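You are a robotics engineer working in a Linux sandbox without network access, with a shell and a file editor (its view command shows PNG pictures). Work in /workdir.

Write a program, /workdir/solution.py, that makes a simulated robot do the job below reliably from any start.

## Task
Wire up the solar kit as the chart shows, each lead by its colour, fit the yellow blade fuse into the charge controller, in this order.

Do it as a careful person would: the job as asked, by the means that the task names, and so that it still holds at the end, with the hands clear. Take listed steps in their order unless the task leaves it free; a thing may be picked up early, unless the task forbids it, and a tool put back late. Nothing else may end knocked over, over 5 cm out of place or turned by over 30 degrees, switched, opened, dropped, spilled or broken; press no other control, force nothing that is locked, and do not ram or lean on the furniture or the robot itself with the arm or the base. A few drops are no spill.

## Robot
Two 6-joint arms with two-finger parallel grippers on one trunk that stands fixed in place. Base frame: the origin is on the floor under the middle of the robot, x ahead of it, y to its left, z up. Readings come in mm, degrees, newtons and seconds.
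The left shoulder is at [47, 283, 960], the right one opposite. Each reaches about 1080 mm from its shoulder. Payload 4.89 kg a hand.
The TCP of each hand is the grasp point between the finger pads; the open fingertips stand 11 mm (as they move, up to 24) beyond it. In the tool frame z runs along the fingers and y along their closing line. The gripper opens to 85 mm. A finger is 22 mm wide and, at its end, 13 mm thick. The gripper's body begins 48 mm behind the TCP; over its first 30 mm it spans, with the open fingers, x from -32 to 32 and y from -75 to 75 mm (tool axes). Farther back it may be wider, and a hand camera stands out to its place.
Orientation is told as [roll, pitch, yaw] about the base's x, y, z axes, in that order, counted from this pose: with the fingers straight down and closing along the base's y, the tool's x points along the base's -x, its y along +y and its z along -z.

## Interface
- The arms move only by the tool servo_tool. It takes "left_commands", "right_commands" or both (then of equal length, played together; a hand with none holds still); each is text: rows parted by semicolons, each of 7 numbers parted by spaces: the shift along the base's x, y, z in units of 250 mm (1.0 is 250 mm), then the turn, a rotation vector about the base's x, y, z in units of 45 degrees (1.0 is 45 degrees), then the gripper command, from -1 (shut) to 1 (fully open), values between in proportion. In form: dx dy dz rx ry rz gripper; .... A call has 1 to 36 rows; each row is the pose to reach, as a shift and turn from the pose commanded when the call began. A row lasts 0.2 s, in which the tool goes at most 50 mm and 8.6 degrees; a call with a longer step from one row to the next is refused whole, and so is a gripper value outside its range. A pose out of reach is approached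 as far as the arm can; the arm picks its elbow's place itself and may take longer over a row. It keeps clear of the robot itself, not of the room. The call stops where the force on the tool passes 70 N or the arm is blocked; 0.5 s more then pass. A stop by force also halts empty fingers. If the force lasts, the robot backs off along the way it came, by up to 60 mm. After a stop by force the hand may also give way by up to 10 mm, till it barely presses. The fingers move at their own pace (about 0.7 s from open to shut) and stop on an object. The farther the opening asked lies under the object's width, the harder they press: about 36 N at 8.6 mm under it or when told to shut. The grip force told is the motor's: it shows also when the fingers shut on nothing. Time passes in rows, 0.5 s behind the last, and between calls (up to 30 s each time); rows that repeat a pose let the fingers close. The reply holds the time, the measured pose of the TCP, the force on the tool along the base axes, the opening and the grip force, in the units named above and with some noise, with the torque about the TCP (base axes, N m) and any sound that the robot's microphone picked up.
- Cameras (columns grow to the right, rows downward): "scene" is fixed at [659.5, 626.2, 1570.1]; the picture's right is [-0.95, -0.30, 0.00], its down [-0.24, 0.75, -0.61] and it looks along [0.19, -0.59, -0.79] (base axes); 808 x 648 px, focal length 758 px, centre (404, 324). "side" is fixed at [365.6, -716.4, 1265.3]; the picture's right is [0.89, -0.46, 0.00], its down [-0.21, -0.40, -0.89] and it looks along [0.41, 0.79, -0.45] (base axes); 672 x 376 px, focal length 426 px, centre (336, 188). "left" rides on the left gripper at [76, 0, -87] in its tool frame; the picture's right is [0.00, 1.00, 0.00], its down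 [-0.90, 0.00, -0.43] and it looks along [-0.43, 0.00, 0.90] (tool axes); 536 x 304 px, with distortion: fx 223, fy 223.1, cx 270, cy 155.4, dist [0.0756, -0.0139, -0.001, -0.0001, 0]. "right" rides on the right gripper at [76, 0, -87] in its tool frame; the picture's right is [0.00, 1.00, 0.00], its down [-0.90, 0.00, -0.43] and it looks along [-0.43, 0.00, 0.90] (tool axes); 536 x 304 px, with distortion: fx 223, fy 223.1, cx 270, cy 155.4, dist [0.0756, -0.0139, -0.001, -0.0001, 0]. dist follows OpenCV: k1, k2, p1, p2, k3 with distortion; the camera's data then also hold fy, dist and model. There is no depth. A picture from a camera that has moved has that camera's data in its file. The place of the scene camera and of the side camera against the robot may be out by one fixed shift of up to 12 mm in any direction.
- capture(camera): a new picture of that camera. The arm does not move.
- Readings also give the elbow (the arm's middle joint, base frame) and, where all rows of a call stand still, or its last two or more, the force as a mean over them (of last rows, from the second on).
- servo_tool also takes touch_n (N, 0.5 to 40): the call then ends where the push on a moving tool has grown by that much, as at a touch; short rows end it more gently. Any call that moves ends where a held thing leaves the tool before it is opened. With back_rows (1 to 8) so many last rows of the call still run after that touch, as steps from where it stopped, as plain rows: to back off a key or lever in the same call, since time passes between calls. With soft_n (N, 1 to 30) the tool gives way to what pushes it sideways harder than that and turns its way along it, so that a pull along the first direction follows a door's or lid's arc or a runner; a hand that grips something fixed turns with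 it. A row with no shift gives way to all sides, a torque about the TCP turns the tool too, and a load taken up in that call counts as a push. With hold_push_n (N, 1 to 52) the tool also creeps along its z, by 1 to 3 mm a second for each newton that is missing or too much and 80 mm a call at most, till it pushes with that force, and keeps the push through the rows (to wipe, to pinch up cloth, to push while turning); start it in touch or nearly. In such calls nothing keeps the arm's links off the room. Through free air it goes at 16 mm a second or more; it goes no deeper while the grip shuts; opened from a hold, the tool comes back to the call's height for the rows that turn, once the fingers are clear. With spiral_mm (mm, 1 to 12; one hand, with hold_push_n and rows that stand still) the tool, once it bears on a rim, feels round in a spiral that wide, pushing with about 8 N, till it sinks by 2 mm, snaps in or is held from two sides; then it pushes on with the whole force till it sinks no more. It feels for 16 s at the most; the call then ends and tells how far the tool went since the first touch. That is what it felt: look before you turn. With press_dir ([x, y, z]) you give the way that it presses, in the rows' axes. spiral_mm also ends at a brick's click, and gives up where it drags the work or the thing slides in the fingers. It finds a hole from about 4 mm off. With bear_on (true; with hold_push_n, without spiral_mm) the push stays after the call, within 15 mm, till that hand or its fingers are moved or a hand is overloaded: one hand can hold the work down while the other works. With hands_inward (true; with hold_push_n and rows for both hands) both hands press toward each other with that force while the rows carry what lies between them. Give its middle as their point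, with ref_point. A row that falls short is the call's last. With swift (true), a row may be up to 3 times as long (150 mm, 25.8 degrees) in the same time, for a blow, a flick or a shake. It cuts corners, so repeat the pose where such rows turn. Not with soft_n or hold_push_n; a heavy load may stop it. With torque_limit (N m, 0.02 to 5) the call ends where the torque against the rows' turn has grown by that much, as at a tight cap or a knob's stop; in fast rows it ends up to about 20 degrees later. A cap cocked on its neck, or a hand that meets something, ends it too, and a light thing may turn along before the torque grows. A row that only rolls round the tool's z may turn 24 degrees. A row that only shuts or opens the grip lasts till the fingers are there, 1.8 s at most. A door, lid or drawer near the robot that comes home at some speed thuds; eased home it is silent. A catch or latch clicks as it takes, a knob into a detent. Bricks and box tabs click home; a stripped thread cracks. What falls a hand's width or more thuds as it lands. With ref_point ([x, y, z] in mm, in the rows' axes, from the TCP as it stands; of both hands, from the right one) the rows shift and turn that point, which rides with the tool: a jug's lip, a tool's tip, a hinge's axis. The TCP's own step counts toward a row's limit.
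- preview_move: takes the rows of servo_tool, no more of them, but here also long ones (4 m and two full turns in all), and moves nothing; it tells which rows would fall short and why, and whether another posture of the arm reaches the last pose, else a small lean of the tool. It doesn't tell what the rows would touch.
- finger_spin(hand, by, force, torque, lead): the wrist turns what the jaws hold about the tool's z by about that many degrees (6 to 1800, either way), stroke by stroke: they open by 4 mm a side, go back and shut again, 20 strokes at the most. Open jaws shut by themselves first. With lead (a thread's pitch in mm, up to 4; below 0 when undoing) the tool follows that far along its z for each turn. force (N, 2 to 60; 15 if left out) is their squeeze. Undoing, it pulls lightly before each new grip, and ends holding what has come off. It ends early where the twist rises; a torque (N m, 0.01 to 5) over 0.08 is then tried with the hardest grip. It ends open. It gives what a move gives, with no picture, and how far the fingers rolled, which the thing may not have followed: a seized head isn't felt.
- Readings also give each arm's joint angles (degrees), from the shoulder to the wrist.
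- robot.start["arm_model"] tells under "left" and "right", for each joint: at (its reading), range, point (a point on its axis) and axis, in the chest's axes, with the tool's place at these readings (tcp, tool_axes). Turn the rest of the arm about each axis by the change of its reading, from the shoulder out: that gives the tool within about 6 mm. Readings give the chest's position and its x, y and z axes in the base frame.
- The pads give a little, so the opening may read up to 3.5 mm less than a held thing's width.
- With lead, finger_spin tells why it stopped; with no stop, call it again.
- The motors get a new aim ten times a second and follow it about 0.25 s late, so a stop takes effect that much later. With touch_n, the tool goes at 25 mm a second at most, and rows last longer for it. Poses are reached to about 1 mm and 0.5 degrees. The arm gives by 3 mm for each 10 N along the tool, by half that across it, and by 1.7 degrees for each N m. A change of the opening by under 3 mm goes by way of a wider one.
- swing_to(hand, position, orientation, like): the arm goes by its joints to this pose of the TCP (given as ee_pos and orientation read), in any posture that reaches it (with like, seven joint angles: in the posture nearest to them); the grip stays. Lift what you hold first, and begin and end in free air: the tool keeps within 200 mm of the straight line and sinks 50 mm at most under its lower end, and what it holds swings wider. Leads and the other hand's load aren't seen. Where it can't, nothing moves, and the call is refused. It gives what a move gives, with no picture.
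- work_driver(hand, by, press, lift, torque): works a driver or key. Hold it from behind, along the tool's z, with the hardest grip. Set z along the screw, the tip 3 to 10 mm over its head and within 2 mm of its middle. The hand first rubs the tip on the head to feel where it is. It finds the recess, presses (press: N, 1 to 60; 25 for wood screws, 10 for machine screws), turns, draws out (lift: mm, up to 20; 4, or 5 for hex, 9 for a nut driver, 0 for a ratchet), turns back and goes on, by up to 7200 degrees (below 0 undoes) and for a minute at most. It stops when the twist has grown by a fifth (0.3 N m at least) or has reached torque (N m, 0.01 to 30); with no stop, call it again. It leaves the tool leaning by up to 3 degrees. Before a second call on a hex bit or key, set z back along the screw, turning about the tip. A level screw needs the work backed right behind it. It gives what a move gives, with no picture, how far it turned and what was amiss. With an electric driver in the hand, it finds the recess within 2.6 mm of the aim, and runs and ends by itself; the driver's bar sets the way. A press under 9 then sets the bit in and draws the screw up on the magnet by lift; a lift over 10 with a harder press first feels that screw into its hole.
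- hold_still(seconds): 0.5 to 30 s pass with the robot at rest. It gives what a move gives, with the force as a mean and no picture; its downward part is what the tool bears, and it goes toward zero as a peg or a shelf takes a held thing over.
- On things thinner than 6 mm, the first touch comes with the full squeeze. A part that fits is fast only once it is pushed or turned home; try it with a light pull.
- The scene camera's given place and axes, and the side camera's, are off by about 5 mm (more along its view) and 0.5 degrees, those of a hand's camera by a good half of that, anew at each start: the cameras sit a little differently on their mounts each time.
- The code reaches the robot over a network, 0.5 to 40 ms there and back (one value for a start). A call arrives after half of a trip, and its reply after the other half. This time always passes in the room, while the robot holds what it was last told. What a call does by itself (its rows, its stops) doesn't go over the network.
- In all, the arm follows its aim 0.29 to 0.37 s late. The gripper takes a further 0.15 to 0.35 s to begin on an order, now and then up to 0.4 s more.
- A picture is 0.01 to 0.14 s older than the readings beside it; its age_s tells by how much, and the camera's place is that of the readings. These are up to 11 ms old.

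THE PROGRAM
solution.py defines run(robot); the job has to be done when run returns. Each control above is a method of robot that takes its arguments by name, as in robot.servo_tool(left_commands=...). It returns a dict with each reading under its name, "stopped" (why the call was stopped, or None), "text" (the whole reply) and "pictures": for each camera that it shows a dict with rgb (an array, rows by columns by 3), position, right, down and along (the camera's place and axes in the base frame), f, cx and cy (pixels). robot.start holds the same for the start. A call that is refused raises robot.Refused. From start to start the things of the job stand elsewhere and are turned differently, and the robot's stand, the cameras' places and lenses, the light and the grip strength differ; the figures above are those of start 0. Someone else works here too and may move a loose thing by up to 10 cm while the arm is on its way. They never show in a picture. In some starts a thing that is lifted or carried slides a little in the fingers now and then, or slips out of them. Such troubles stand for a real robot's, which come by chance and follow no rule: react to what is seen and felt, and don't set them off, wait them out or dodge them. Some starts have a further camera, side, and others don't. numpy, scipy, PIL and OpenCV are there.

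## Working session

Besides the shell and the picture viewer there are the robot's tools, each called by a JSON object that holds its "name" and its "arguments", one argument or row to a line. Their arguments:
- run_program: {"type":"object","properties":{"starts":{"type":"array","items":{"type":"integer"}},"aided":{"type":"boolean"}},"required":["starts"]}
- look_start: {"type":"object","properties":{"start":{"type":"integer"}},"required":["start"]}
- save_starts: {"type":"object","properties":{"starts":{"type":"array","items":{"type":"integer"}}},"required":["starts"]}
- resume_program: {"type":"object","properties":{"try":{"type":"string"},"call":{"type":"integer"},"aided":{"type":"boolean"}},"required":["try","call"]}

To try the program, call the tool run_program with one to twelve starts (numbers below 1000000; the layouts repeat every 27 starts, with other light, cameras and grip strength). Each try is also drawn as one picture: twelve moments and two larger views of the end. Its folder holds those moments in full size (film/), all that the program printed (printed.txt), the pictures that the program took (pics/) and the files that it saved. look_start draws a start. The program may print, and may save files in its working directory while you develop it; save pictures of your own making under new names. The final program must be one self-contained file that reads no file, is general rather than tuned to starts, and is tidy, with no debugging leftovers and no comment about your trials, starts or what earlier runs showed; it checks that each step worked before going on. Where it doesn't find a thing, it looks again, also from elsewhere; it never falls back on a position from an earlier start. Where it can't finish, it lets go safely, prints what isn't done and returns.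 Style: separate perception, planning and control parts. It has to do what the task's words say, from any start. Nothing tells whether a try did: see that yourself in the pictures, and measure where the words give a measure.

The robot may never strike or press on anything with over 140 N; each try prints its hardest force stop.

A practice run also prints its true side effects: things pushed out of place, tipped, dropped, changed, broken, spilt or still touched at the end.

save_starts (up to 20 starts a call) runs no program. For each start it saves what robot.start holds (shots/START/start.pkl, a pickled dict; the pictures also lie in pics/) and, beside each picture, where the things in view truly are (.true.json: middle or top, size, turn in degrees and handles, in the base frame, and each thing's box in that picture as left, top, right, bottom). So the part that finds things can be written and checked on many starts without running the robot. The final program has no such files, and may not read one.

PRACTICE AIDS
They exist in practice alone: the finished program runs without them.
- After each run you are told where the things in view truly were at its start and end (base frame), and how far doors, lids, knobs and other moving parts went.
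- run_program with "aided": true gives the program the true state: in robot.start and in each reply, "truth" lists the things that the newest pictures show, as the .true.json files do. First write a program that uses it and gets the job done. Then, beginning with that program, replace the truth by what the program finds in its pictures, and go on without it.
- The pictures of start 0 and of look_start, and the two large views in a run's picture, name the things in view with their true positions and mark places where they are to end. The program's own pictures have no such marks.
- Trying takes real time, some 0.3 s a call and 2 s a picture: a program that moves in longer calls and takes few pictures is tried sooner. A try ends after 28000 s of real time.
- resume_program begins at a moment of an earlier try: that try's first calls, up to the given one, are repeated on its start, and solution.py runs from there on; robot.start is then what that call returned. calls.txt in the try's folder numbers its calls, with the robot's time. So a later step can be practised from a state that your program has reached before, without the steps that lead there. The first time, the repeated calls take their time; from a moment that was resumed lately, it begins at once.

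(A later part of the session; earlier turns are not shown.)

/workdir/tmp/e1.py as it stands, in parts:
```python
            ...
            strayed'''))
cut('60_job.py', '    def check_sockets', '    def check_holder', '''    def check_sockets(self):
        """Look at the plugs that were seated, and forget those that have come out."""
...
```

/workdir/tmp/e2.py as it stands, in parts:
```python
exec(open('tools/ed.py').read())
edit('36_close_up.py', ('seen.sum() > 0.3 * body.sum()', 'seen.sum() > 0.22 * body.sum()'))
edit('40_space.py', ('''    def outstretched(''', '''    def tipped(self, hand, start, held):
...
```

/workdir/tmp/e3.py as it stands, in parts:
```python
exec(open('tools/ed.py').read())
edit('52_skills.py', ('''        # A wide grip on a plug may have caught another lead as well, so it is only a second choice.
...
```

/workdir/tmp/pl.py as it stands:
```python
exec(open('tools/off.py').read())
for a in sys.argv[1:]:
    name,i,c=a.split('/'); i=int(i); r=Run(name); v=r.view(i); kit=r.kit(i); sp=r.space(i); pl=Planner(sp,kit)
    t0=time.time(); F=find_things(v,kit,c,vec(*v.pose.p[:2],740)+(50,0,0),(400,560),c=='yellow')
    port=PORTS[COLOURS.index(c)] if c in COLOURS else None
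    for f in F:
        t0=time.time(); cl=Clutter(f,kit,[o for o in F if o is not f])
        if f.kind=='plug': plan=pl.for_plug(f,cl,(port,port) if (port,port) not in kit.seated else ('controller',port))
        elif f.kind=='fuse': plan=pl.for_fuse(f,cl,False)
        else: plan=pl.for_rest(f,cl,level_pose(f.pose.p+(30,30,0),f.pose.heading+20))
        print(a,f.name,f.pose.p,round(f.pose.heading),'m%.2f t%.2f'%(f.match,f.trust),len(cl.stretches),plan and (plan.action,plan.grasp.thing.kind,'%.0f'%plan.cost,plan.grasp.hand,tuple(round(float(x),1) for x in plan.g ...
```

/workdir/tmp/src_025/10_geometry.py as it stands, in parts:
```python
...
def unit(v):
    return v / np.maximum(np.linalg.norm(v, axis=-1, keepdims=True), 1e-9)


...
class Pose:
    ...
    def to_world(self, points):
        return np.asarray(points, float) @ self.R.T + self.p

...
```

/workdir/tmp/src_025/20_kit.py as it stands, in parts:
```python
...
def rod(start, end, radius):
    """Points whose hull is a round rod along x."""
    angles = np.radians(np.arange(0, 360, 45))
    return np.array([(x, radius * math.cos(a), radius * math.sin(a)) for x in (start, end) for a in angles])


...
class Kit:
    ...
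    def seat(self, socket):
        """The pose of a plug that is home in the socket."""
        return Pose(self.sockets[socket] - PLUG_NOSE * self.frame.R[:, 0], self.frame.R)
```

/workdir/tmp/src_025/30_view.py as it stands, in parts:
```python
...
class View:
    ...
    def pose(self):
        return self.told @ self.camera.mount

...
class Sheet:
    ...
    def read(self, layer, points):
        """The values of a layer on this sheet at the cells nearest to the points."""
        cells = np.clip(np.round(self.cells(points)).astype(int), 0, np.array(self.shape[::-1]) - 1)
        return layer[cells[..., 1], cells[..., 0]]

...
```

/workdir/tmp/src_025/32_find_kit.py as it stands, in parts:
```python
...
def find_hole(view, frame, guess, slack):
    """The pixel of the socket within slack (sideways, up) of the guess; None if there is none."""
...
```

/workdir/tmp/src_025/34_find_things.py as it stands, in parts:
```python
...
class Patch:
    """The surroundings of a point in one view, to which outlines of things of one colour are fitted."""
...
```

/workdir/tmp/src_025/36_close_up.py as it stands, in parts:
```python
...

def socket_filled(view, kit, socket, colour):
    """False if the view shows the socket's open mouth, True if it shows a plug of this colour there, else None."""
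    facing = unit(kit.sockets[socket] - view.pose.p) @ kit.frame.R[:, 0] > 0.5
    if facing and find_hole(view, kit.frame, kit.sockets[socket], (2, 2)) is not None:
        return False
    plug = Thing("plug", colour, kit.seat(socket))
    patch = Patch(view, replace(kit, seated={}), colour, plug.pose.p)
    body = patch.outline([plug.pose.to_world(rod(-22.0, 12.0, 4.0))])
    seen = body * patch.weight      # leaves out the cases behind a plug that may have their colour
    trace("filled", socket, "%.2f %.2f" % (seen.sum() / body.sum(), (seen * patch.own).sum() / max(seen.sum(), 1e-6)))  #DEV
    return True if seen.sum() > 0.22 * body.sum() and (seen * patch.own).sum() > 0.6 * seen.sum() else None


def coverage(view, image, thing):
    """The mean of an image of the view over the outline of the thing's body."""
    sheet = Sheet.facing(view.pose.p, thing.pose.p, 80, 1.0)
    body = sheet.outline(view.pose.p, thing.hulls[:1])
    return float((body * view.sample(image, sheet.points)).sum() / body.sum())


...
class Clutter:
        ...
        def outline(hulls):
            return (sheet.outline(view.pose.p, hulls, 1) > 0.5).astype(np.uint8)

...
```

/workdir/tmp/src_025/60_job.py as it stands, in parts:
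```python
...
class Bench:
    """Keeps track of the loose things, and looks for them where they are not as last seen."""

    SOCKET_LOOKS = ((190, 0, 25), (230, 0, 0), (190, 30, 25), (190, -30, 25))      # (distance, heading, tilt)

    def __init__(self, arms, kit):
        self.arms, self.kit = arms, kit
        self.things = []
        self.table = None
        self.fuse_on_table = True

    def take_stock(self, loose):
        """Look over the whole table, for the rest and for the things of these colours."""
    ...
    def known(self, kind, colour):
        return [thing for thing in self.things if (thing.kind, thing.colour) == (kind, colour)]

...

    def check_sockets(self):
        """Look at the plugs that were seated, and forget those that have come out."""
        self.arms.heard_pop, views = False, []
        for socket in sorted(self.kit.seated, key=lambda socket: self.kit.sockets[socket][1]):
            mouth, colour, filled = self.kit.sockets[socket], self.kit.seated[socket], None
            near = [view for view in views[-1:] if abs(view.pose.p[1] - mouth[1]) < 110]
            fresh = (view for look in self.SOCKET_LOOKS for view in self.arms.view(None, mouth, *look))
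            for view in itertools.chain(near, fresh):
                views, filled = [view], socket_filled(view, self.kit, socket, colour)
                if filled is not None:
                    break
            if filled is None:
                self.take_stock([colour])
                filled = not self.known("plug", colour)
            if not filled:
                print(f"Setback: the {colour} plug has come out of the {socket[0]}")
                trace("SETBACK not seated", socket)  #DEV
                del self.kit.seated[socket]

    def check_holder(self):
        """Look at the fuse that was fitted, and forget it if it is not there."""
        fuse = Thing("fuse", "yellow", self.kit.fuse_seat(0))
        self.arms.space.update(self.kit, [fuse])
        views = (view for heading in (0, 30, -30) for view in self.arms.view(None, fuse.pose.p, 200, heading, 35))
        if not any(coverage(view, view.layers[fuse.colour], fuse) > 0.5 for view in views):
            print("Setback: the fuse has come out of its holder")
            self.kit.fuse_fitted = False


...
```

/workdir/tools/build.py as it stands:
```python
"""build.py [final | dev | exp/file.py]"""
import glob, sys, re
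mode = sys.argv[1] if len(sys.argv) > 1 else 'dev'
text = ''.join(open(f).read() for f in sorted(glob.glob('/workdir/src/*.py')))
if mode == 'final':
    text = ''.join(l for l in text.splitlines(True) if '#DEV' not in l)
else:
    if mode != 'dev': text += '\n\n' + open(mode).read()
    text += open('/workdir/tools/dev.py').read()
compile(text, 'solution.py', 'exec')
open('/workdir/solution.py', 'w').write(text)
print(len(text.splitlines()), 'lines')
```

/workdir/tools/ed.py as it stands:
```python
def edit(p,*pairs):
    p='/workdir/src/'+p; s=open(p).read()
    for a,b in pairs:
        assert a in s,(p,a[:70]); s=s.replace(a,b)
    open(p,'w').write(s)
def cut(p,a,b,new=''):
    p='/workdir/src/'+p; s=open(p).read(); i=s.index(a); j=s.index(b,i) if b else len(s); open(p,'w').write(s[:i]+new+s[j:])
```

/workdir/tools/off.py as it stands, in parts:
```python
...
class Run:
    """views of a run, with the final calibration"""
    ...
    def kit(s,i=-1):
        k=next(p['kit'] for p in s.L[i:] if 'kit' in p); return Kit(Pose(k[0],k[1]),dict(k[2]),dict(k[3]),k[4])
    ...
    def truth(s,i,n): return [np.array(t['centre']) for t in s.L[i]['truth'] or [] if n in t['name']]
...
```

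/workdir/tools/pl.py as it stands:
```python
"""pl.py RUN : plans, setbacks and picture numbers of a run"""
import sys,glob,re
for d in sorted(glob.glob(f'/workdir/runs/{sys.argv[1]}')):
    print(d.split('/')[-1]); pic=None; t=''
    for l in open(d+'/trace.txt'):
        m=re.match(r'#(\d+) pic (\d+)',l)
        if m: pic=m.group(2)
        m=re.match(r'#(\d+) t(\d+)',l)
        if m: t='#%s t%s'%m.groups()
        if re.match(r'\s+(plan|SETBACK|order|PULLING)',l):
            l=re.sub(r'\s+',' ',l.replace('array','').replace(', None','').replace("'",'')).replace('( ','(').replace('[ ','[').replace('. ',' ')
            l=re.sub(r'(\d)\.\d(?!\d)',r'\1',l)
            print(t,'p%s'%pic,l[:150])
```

View /workdir/tmp/a.png

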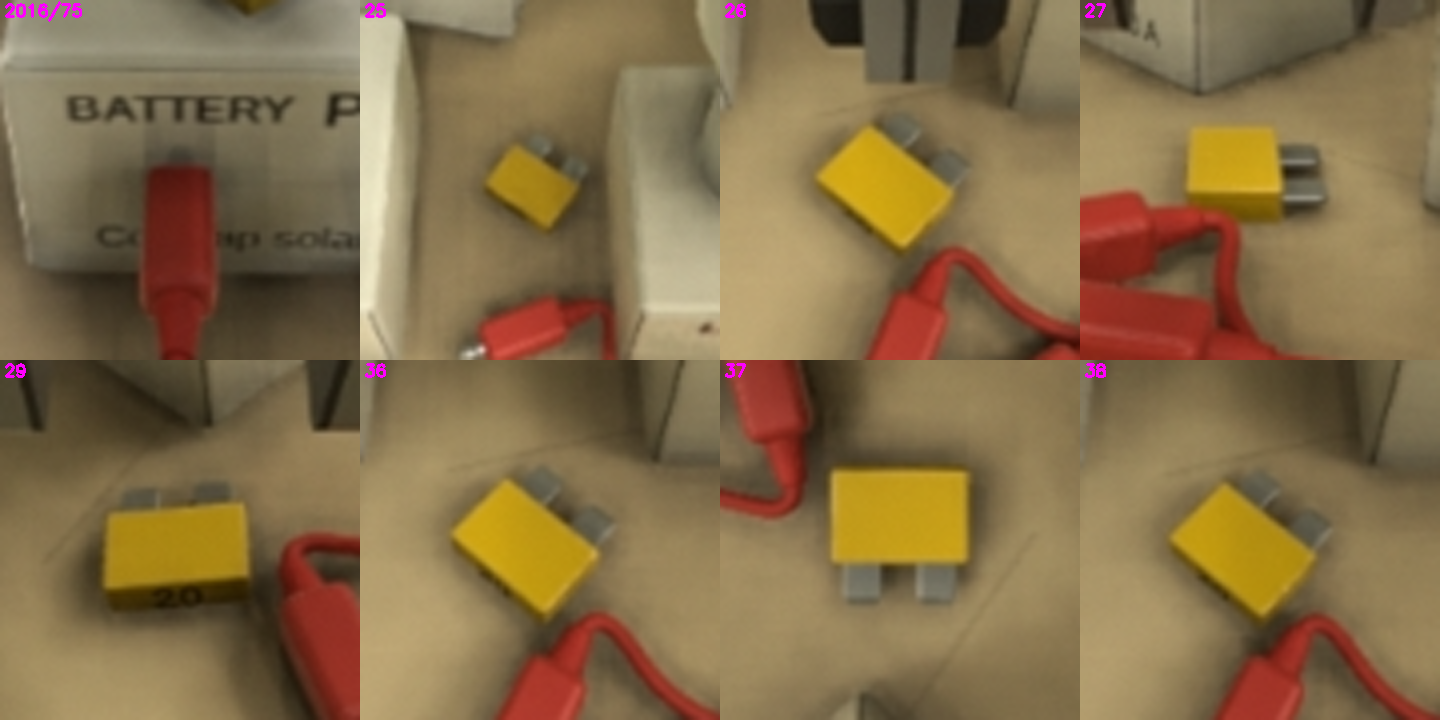

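```bash
cd /workdir && cat > tmp/e4.py <<'EOF'
exec(open('tools/ed.py').read())
cut('36_close_up.py', 'def socket_filled', 'def coverage', '''def socket_filled(view, kit, socket, colour):
    """True if the view shows a plug of this colour in the socket, False if its open mouth; None if neither or both."""
    mouth, plug = kit.sockets[socket], kit.seat(socket)
    facing = unit(mouth - view.pose.p) @ kit.frame.R[:, 0] > 0.5
    is_open = facing and find_hole(view, kit.frame, mouth, (2, 2)) is not None
    patch = Patch(view, replace(kit, seated={}), colour, plug.p)
    body = patch.outline([plug.to_world(rod(-22.0, 12.0, 4.0))])
    seen = body * patch.weight      # leaves out the cases behind a plug that may have their colour
    trace("filled", socket, is_open, "%.2f %.2f" % (seen.sum() / body.sum(), (seen * patch.own).sum() / max(seen.sum(), 1e-6)))  #DEV
    is_filled = bool(seen.sum() > 0.22 * body.sum() and (seen * patch.own).sum() > 0.6 * seen.sum())
    return None if is_filled == is_open else is_filled


''')
cut('60_job.py', '    def check_sockets', '    def check_holder', '''    def check_sockets(self):
        """Look at the plugs that were seated, and forget those that have come out."""
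        self.arms.heard_pop, views = False, []
        for socket in sorted(self.kit.seated, key=lambda socket: self.kit.sockets[socket][1]):
            mouth, colour, verdicts = self.kit.sockets[socket], self.kit.seated[socket], []
            near = [view for view in views if abs(view.pose.p[1] - mouth[1]) < 110]
            fresh = (view for look in self.SOCKET_LOOKS for view in self.arms.view(None, mouth, *look))
            for view in itertools.chain(near, fresh):
                views = [view]
                verdicts.append(socket_filled(view, self.kit, socket, colour))
                if verdicts[-1] or verdicts.count(False) == 2:
                    break
            if not any(verdicts) and (verdicts.count(False) == 2 or self._has_loose_plug(colour)):
                print(f"Setback: the {colour} plug has come out of the {socket[0]}")
                trace("SETBACK not seated", socket)  #DEV
                del self.kit.seated[socket]

    def _has_loose_plug(self, colour):
        self.take_stock([colour])
        return bool(self.known("plug", colour))

''')
edit('60_job.py', ('((190, 0, 25), (230, 0, 0), (190, 30, 25), (190, -30, 25))', '((190, 0, 25), (190, 30, 25), (190, -30, 25), (230, 0, 0))'))
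EOF
python3 tmp/e4.py && cat > tmp/sf.py <<'EOF'
exec(open('/workdir/tools/off.py').read())
def trace(*a): pass
import collections
W=dict(battery='red',panel='yellow',fan='blue',lamp='white')
tot=collections.defaultdict(collections.Counter)
for d in sorted(glob.glob('/workdir/runs/02[4-9]_*')):
    name=d.split('/')[-1]; r=Run(name); kit=r.kit()
    for i,p in enumerate(r.L):
        if not ('check_sockets' in p['name'] or '_locate_sockets' in p['name'] or '_calibrate' in p['name']): continue
        v=r.view(i)
        for s,m in kit.sockets.items():
            if abs(v.pose.p[1]-m[1])<110 and np.linalg.norm(v.pose.p-m)<300:
                T=r.truth(i,W[s[1]]+' barrel'); seated=any(np.linalg.norm(t-kit.seat(s).p)<8 for t in T)
                f=socket_filled(v,kit,s,W[s[1]]); tot[seated,s][f]+=1
                if f is not None and f!=seated: print('WRONG',name,i,s,f)
for k in sorted(tot): print(k,dict(tot[k]))
EOF
python3 tmp/sf.py
```

```text
(False, ('battery', 'battery')) {False: 22, None: 1}
(False, ('controller', 'battery')) {False: 76}
(False, ('controller', 'fan')) {False: 93, None: 5}
(False, ('controller', 'lamp')) {False: 65}
(False, ('controller', 'panel')) {False: 100}
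(False, ('fan', 'fan')) {False: 20}
(False, ('lamp', 'lamp')) {False: 13, None: 1}
(False, ('panel', 'panel')) {False: 14}
(True, ('battery', 'battery')) {True: 15}
(True, ('controller', 'battery')) {True: 11, None: 4}
(True, ('controller', 'fan')) {True: 35}
(True, ('controller', 'lamp')) {True: 16}
(True, ('controller', 'panel')) {True: 38}
(True, ('fan', 'fan')) {True: 19}
(True, ('lamp', 'lamp')) {True: 14}
(True, ('panel', 'panel')) {True: 17}
```

```bash
cd /workdir && python3 tools/build.py dev && rm -rf tmp/src_026 && cp -r src tmp/src_026; cat > tools/ok.py <<'EOF'
"""ok.py RUN: printed output of runs"""
import sys,glob
for d in sorted(glob.glob(f'/workdir/runs/{sys.argv[1]}')): print(d.split('/')[-1], open(d+'/printed.txt').read()[:600])
EOF
```

```text
2506 lines
```

{"name": "run_program", "arguments": {
  "starts": [2087,2029,2071,2077,2010,2015],
  "aided": true
}}

```text
start 2087: the program ran to its end; ended at 1093 s after 312 calls; force stops 0; side effects: none; picture: runs/026_start2087/film.png
truly, at the start (base frame, mm): yellow kit lead middle [727.0, -319.0, 743.0]; yellow barrel plug middle [666.0, -169.0, 747.0], turned 105.0 degrees; yellow barrel plug middle [708.0, -158.0, 747.0], turned 90.0 degrees; red kit lead middle [869.0, -214.0, 776.0]; red barrel plug middle [804.0, -88.0, 747.0], turned 176.0 degrees; red barrel plug middle [841.0, -64.0, 747.0], turned 125.0 degrees; white kit lead middle [573.0, 298.0, 737.0]; white barrel plug middle [623.0, 143.0, 747.0], turned -137.0 degrees; white barrel plug middle [662.0, 163.0, 747.0], turned -164.0 degrees; blue kit lead middle [700.0, 259.0, 743.0]; blue barrel plug middle [768.0, 111.0, 747.0], turned 139.0 degrees; blue barrel plug middle [805.0, 135.0, 747.0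], turned 119.0 degrees; yellow blade fuse middle [625.0, 25.0, 744.0], turned 70.0 degrees; charge controller middle [941.0, 0.0, 779.0], turned -90.0 degrees; fuse rest middle [720.0, 6.0, 748.0], turned -109.0 degrees
truly, at the end (base frame, mm): yellow kit lead middle [752.0, 200.0, 751.0]; yellow barrel plug middle [866.0, 25.0, 775.0], turned 12.0 degrees; yellow barrel plug middle [866.0, 384.0, 775.0], turned 100.0 degrees; red kit lead middle [770.0, 70.0, 762.0]; red barrel plug middle [866.0, 75.0, 775.0], turned -151.0 degrees; red barrel plug middle [866.0, 215.0, 775.0], turned 90.0 degrees; white kit lead middle [759.0, -121.0, 773.0]; white barrel plug middle [866.0, -75.0, 775.0], turned -68.0 degrees; white barrel plug middle [866.0, -220.0, 775.0], turned 90.0 degrees; blue kit lead middle [757.0, -200.0, 753.0]; blue barrel plug middle [866.0, -25.0, 775.0], turned -153.0 degrees; blue barrel plug middle [866.0, -375.0, 775.0], turned 3.0 degrees; yellow blade fuse middle [925.0, 0.0, 823.0], turned 90.0 degrees; charge controller middle [941.0, 0.0, 779.0], turned -90.0 degrees
Done: the kit is wired and the fuse is fitted.
real 1868 s, cpu 157 s, 398 MB, 86 pics

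start 2029: the program ran to its end; ended at 1156 s after 320 calls; force stops 0; side effects: none; picture: runs/026_start2029/film.png
truly, at the start (base frame, mm): yellow kit lead middle [610.0, -372.0, 743.0]; yellow barrel plug middle [659.0, -218.0, 747.0], turned 13.0 degrees; yellow barrel plug middle [699.0, -237.0, 747.0], turned 9.0 degrees; red kit lead middle [843.0, -405.0, 743.0]; red barrel plug middle [825.0, -244.0, 747.0], turned 116.0 degrees; red barrel plug middle [869.0, -245.0, 747.0], turned 65.0 degrees; white kit lead middle [777.0, 276.0, 743.0]; white barrel plug middle [751.0, 116.0, 747.0], turned 95.0 degrees; white barrel plug middle [795.0, 115.0, 747.0], turned 75.0 degrees; blue kit lead middle [762.0, 131.0, 743.0]; blue barrel plug middle [826.0, -4.0, 747.0], turned 113.0 degrees; blue barrel plug middle [868.0, 9.0, 747.0], turned 117.0 degrees; yellow blade fuse middle [809.0, -137.0, 744.0], turned 155.0 degrees; charge controller middle [941.0, -50.0, 779.0], turned -90.0 degrees; fuse rest middle [738.0, -58.0, 748.0], turned -98.0 degrees
truly, at the end (base frame, mm): yellow kit lead middle [765.0, 154.0, 754.0]; yellow barrel plug middle [866.0, -25.0, 775.0], turned 104.0 degrees; yellow barrel plug middle [866.0, 335.0, 776.0], turned 169.0 degrees; red kit lead middle [709.0, 99.0, 752.0]; red barrel plug middle [866.0, 165.0, 775.0], turned 89.0 degrees; red barrel plug middle [866.0, 25.0, 775.0], turned 72.0 degrees; white kit lead middle [717.0, -197.0, 762.0]; white barrel plug middle [866.0, -270.0, 775.0], turned -90.0 degrees; white barrel plug middle [866.0, -125.0, 775.0], turned 131.0 degrees; blue kit lead middle [762.0, -280.0, 752.0]; blue barrel plug middle [866.0, -75.0, 775.0], turned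 -86.0 degrees; blue barrel plug middle [866.0, -425.0, 775.0], turned 60.0 degrees; yellow blade fuse middle [925.0, -51.0, 823.0], turned 90.0 degrees; charge controller middle [941.0, -50.0, 779.0], turned -90.0 degrees
Done: the kit is wired and the fuse is fitted.
real 1941 s, cpu 171 s, 396 MB, 90 pics

start 2071: the program ran to its end; ended at 1240 s after 329 calls; force stops 0; side effects: none; picture: runs/026_start2071/film.png
truly, at the start (base frame, mm): yellow kit lead middle [625.0, -74.0, 743.0]; yellow barrel plug middle [652.0, 86.0, 747.0], turned 74.0 degrees; yellow barrel plug middle [694.0, 73.0, 747.0], turned 58.0 degrees; red kit lead middle [835.0, -21.0, 743.0]; red barrel plug middle [808.0, 119.0, 747.0], turned 146.0 degrees; red barrel plug middle [845.0, 142.0, 747.0], turned 100.0 degrees; white kit lead middle [676.0, 497.0, 744.0]; white barrel plug middle [635.0, 341.0, 747.0], turned 146.0 degrees; white barrel plug middle [678.0, 335.0, 747.0], turned 124.0 degrees; blue kit lead middle [750.0, 530.0, 743.0]; blue barrel plug middle [814.0, 379.0, 747.0], turned 121.0 degrees; blue barrel plug middle [850.0, 406.0, 747.0], turned 102.0 degrees; yellow blade fuse middle [864.0, 315.0, 744.0], turned -175.0 degrees; charge controller middle [941.0, 200.0, 779.0], turned -90.0 degrees; fuse rest middle [706.0, 186.0, 748.0], turned -95.0 degrees
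truly, at the end (base frame, mm): yellow kit lead middle [741.0, 407.0, 759.0]; yellow barrel plug middle [866.0, 225.0, 775.0], turned -22.0 degrees; yellow barrel plug middle [866.0, 585.0, 775.0], turned 90.0 degrees; red kit lead middle [763.0, 385.0, 777.0]; red barrel plug middle [865.0, 275.0, 775.0], turned 47.0 degrees; red barrel plug middle [866.0, 415.0, 774.0], turned 90.0 degrees; white kit lead middle [725.0, 29.0, 778.0]; white barrel plug middle [866.0, -20.0, 775.0], turned -90.0 degrees; white barrel plug middle [866.0, 125.0, 775.0], turned -8.0 degrees; blue kit lead middle [734.0, 4.0, 753.0]; blue barrel plug middle [866.0, 175.0, 775.0], turned 158.0 degrees; blue barrel plug middle [866.0, -175.0, 775.0], turned -139.0 degrees; yellow blade fuse middle [925.0, 200.0, 823.0], turned 90.0 degrees; charge controller middle [941.0, 200.0, 779.0], turned -90.0 degrees
Done: the kit is wired and the fuse is fitted.
real 2183 s, cpu 166 s, 412 MB, 91 pics

start 2077: the program ran to its end; ended at 1394 s after 406 calls; force stops 0; side effects: none; picture: runs/026_start2077/film.png
truly, at the start (base frame, mm): yellow kit lead middle [746.0, -290.0, 744.0]; yellow barrel plug middle [635.0, -172.0, 747.0], turned -36.0 degrees; yellow barrel plug middle [672.0, -146.0, 747.0], turned -58.0 degrees; red kit lead middle [731.0, -233.0, 744.0]; red barrel plug middle [755.0, -73.0, 747.0], turned 33.0 degrees; red barrel plug middle [798.0, -84.0, 747.0], turned 22.0 degrees; white kit lead middle [696.0, 135.0, 743.0]; white barrel plug middle [643.0, -18.0, 747.0], turned 83.0 degrees; white barrel plug middle [687.0, -27.0, 747.0], turned 76.0 degrees; blue kit lead middle [798.0, 228.0, 743.0]; blue barrel plug middle [824.0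, 80.0, 747.0], turned 84.0 degrees; blue barrel plug middle [868.0, 79.0, 747.0], turned 92.0 degrees; yellow blade fuse middle [719.0, 89.0, 747.0], turned -5.0 degrees; charge controller middle [941.0, 0.0, 779.0], turned -90.0 degrees
truly, at the end (base frame, mm): yellow kit lead middle [738.0, 206.0, 755.0]; yellow barrel plug middle [866.0, 25.0, 775.0], turned -29.0 degrees; yellow barrel plug middle [866.0, 385.0, 775.0], turned 15.0 degrees; red kit lead middle [769.0, 129.0, 769.0]; red barrel plug middle [866.0, 215.0, 775.0], turned -91.0 degrees; red barrel plug middle [866.0, 75.0, 775.0], turned -83.0 degrees; white kit lead middle [743.0, -148.0, 764.0]; white barrel plug middle [866.0, -220.0, 775.0], turned -67.0 degrees; white barrel plug middle [866.0, -75.0, 775.0], turned 94.0 degrees; blue kit lead middle [757.0, -220.0, 752.0]; blue barrel plug middle [866.0, -25.0, 775.0], turned 91.0 degrees; blue barrel plug middle [866.0, -375.0, 775.0], turned 34.0 degrees; yellow blade fuse middle [851.0, 210.0, 744.0], turned 9.0 degrees; charge controller middle [941.0, 0.0, 779.0], turned -90.0 degrees
Setback: the fingers shut to 0.1 mm on the yellow fuse
Setback: the yellow fuse is out of the hands' reach
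Setback: the yellow fuse is out of the hands' reach
Setback: the yellow fuse is out of the hands' reach
Not done: the fuse
real 2386 s, cpu 214 s, 395 MB, 125 pics

start 2010: the program ran to its end; ended at 1312 s after 395 calls; force stops 0; side effects: none; picture: runs/026_start2010/film.png
truly, at the start (base frame, mm): yellow kit lead middle [578.0, -283.0, 740.0]; yellow barrel plug middle [617.0, -126.0, 747.0], turned -38.0 degrees; yellow barrel plug middle [658.0, -142.0, 747.0], turned -13.0 degrees; red kit lead middle [799.0, -262.0, 743.0]; red barrel plug middle [864.0, -133.0, 747.0], turned 94.0 degrees; red barrel plug middle [907.0, -140.0, 747.0], turned -12.0 degrees; white kit lead middle [706.0, 352.0, 743.0]; white barrel plug middle [651.0, 200.0, 747.0], turned 85.0 degrees; white barrel plug middle [694.0, 190.0, 747.0], turned 72.0 degrees; blue kit lead middle [825.0, 252.0, 743.0]; blue barrel plug middle [804.0, 91.0, 747.0], turned 107.0 degrees; blue barrel plug middle [848.0, 91.0, 747.0], turned 87.0 degrees; yellow blade fuse middle [794.0, -84.0, 744.0], turned -12.0 degrees; charge controller middle [941.0, 0.0, 779.0], turned -90.0 degrees
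truly, at the end (base frame, mm): yellow kit lead middle [736.0, 195.0, 758.0]; yellow barrel plug middle [866.0, 384.0, 775.0], turned -93.0 degrees; yellow barrel plug middle [866.0, 25.0, 775.0], turned -8.0 degrees; red kit lead middle [719.0, 121.0, 756.0]; red barrel plug middle [866.0, 75.0, 775.0], turned 27.0 degrees; red barrel plug middle [866.0, 215.0, 775.0], turned -92.0 degrees; white kit lead middle [752.0, -110.0, 758.0]; white barrel plug middle [866.0, -75.0, 775.0], turned -90.0 degrees; white barrel plug middle [866.0, -220.0, 775.0], turned 91.0 degrees; blue kit lead middle [763.0, -199.0, 753.0]; blue barrel plug middle [866.0, -26.0, 775.0], turned 103.0 degrees; blue barrel plug middle [866.0, -375.0, 775.0], turned -140.0 degrees; yellow blade fuse middle [925.0, 0.0, 823.0], turned -90.0 degrees; charge controller middle [941.0, 0.0, 779.0], turned -90.0 degrees
Setback: the red plug would not go into its socket
Setback: the red plug would not go into its socket
Done: the kit is wired and the fuse is fitted.
real 2409 s, cpu 161 s, 405 MB, 98 pics

start 2015: the program ran to its end; ended at 1124 s after 328 calls; force stops 0; side effects: none; picture: runs/026_start2015/film.png
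truly, at the start (base frame, mm): yellow kit lead middle [609.0, -138.0, 743.0]; yellow barrel plug middle [648.0, 19.0, 747.0], turned 21.0 degrees; yellow barrel plug middle [689.0, 3.0, 747.0], turned 22.0 degrees; red kit lead middle [672.0, -262.0, 743.0]; red barrel plug middle [724.0, -108.0, 747.0], turned 91.0 degrees; red barrel plug middle [763.0, -128.0, 747.0], turned 41.0 degrees; white kit lead middle [741.0, 327.0, 745.0]; white barrel plug middle [661.0, 187.0, 747.0], turned -144.0 degrees; white barrel plug middle [701.0, 171.0, 747.0], turned -113.0 degrees; blue kit lead middle [748.0, 294.0, 743.0]; blue barrel plug middle [753.0, 132.0, 747.0], turned -171.0 degrees; blue barrel plug middle [796.0, 138.0, 747.0], turned 149.0 degrees; yellow blade fuse middle [831.0, -35.0, 744.0], turned 125.0 degrees; charge controller middle [941.0, 0.0, 779.0], turned -90.0 degrees
truly, at the end (base frame, mm): yellow kit lead middle [751.0, 196.0, 753.0]; yellow barrel plug middle [866.0, 25.0, 775.0], turned 92.0 degrees; yellow barrel plug middle [866.0, 385.0, 775.0], turned 61.0 degrees; red kit lead middle [709.0, 161.0, 760.0]; red barrel plug middle [866.0, 215.0, 775.0], turned 89.0 degrees; red barrel plug middle [866.0, 75.0, 775.0], turned 89.0 degrees; white kit lead middle [711.0, -128.0, 762.0]; white barrel plug middle [866.0, -75.0, 775.0], turned -23.0 degrees; white barrel plug middle [866.0, -220.0, 775.0], turned -90.0 degrees; blue kit lead middle [747.0, -201.0, 758.0]; blue barrel plug middle [866.0, -25.0, 775.0], turned 61.0 degrees; blue barrel plug middle [866.0, -375.0, 775.0], turned 90.0 degrees; yellow blade fuse middle [925.0, 0.0, 823.0], turned 90.0 degrees; charge controller middle [941.0, 0.0, 779.0], turned -90.0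 degrees
Setback: the yellow fuse slipped out of the fingers
Done: the kit is wired and the fuse is fitted.
real 1998 s, cpu 155 s, 411 MB, 91 pics
```

```bash
cd /workdir && ls && ls runs | tail -20 && python3 tools/pl.py 026_start2077 | head -80
```

```text
exp
pics
runs
shots
solution.py
src
start0
tmp
tools
023_start2068
023_start2086
023_start2090
023_start433
024_start2018
024_start2030
024_start2065
024_start2086
025_start2008
025_start2016
025_start2020
025_start2052
025_start2068
025_start2075
026_start2010
026_start2015
026_start2029
026_start2071
026_start2077
026_start2087
026_start2077
#50 t129 p24  plan yellow fuse [719 83 744] (carry, fuse, 13, left, (0, 0, 15, 0, 0, 14, 1), (([910 , 57, 809]), 40)) 
#69 t166 p30  order fan panel 
#72 t190 p31  plan yellow plug [635 -172 746] (carry, plug, 6, left, (0, 0, 5, 0, -2, 14, 1), (([630 , 269, 746]), -114), ([779, 599, 1404])) 
#94 t323 p36  order panel battery 
#98 t357 p37  plan red plug [769 -74 746] (carry, plug, 2, right, (0, 0, 15, 0, -2, 14, 1), (([645, -240, 746]), 111), ([780, -600, 1404])) 
#118 t480 p42  order fan None 
#122 t501 p43  plan blue plug [824 80 746] (fit, plug, 14, right, (0, 0, 5, 10, -2, 14, 1), (controller, fan), ([780, -495, 1404])) 
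#143 t624 p46  plan blue plug [792 -502 746] (fit, plug, 0, right, (0, 0, 25, 0, -2, 14, 1), (fan, fan)) 
#165 t676 p52  order panel None 
#168 t694 p53  plan yellow plug [630 269 746] (fit, plug, 0, left, (0, 0, 25, 0, -2, 14, 1), (controller, panel), ([704, 494, 1404])) 
#188 t796 p56  plan yellow plug [693 461 746] (fit, plug, 0, left, (0, 0, 25, 0, -2, 14, 1), (panel, panel)) 
#210 t845 p62  order lamp None 
#214 t861 p63  plan white plug [643 -18 746] (fit, plug, 0, right, (0, 0, 25, 0, -2, 14, 1), (lamp, lamp), ([750 , 239, 1404])) 
#234 t965 p66  plan white plug [728 196 746] (fit, plug, 0, left, (0, 0, 25, 0, -2, 14, 1), (controller, lamp)) 
#256 t1018 p72  order battery None 
#259 t1028 p73  plan red plug [659 -236 746] (fit, plug, 9, right, (0, 0, 25, 0, -2, 14, 1), (battery, battery), ([690, -240, 1404])) 
#279 t1124 p76  plan red plug [682 -217 746] (fit, plug, 0, right, (0, 0, 25, 0, -2, 14, 1), (controller, battery)) 
#317 t1210 p88  plan yellow fuse [862 126 744] None 
#324 t1232 p89  plan yellow fuse [823 126 744] (carry, fuse, 18, left, (0, 0, 15, -8, 0, 14, 1), (([910 , 57, 809]), 40)) 
#333 t1251 p90  SETBACK the fingers shut to 0 mm on the yellow fuse 
#334 t1257 p91  plan yellow fuse [852 205 744] None 
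#334 t1257 p91  SETBACK the yellow fuse is out of the hands reach 
#357 t1301 p102  plan yellow fuse [852 204 744] None 
#357 t1301 p102  SETBACK the yellow fuse is out of the hands reach 
#382 t1347 p114  plan yellow fuse [852 204 744] None 
#382 t1347 p114  SETBACK the yellow fuse is out of the hands reach 
```

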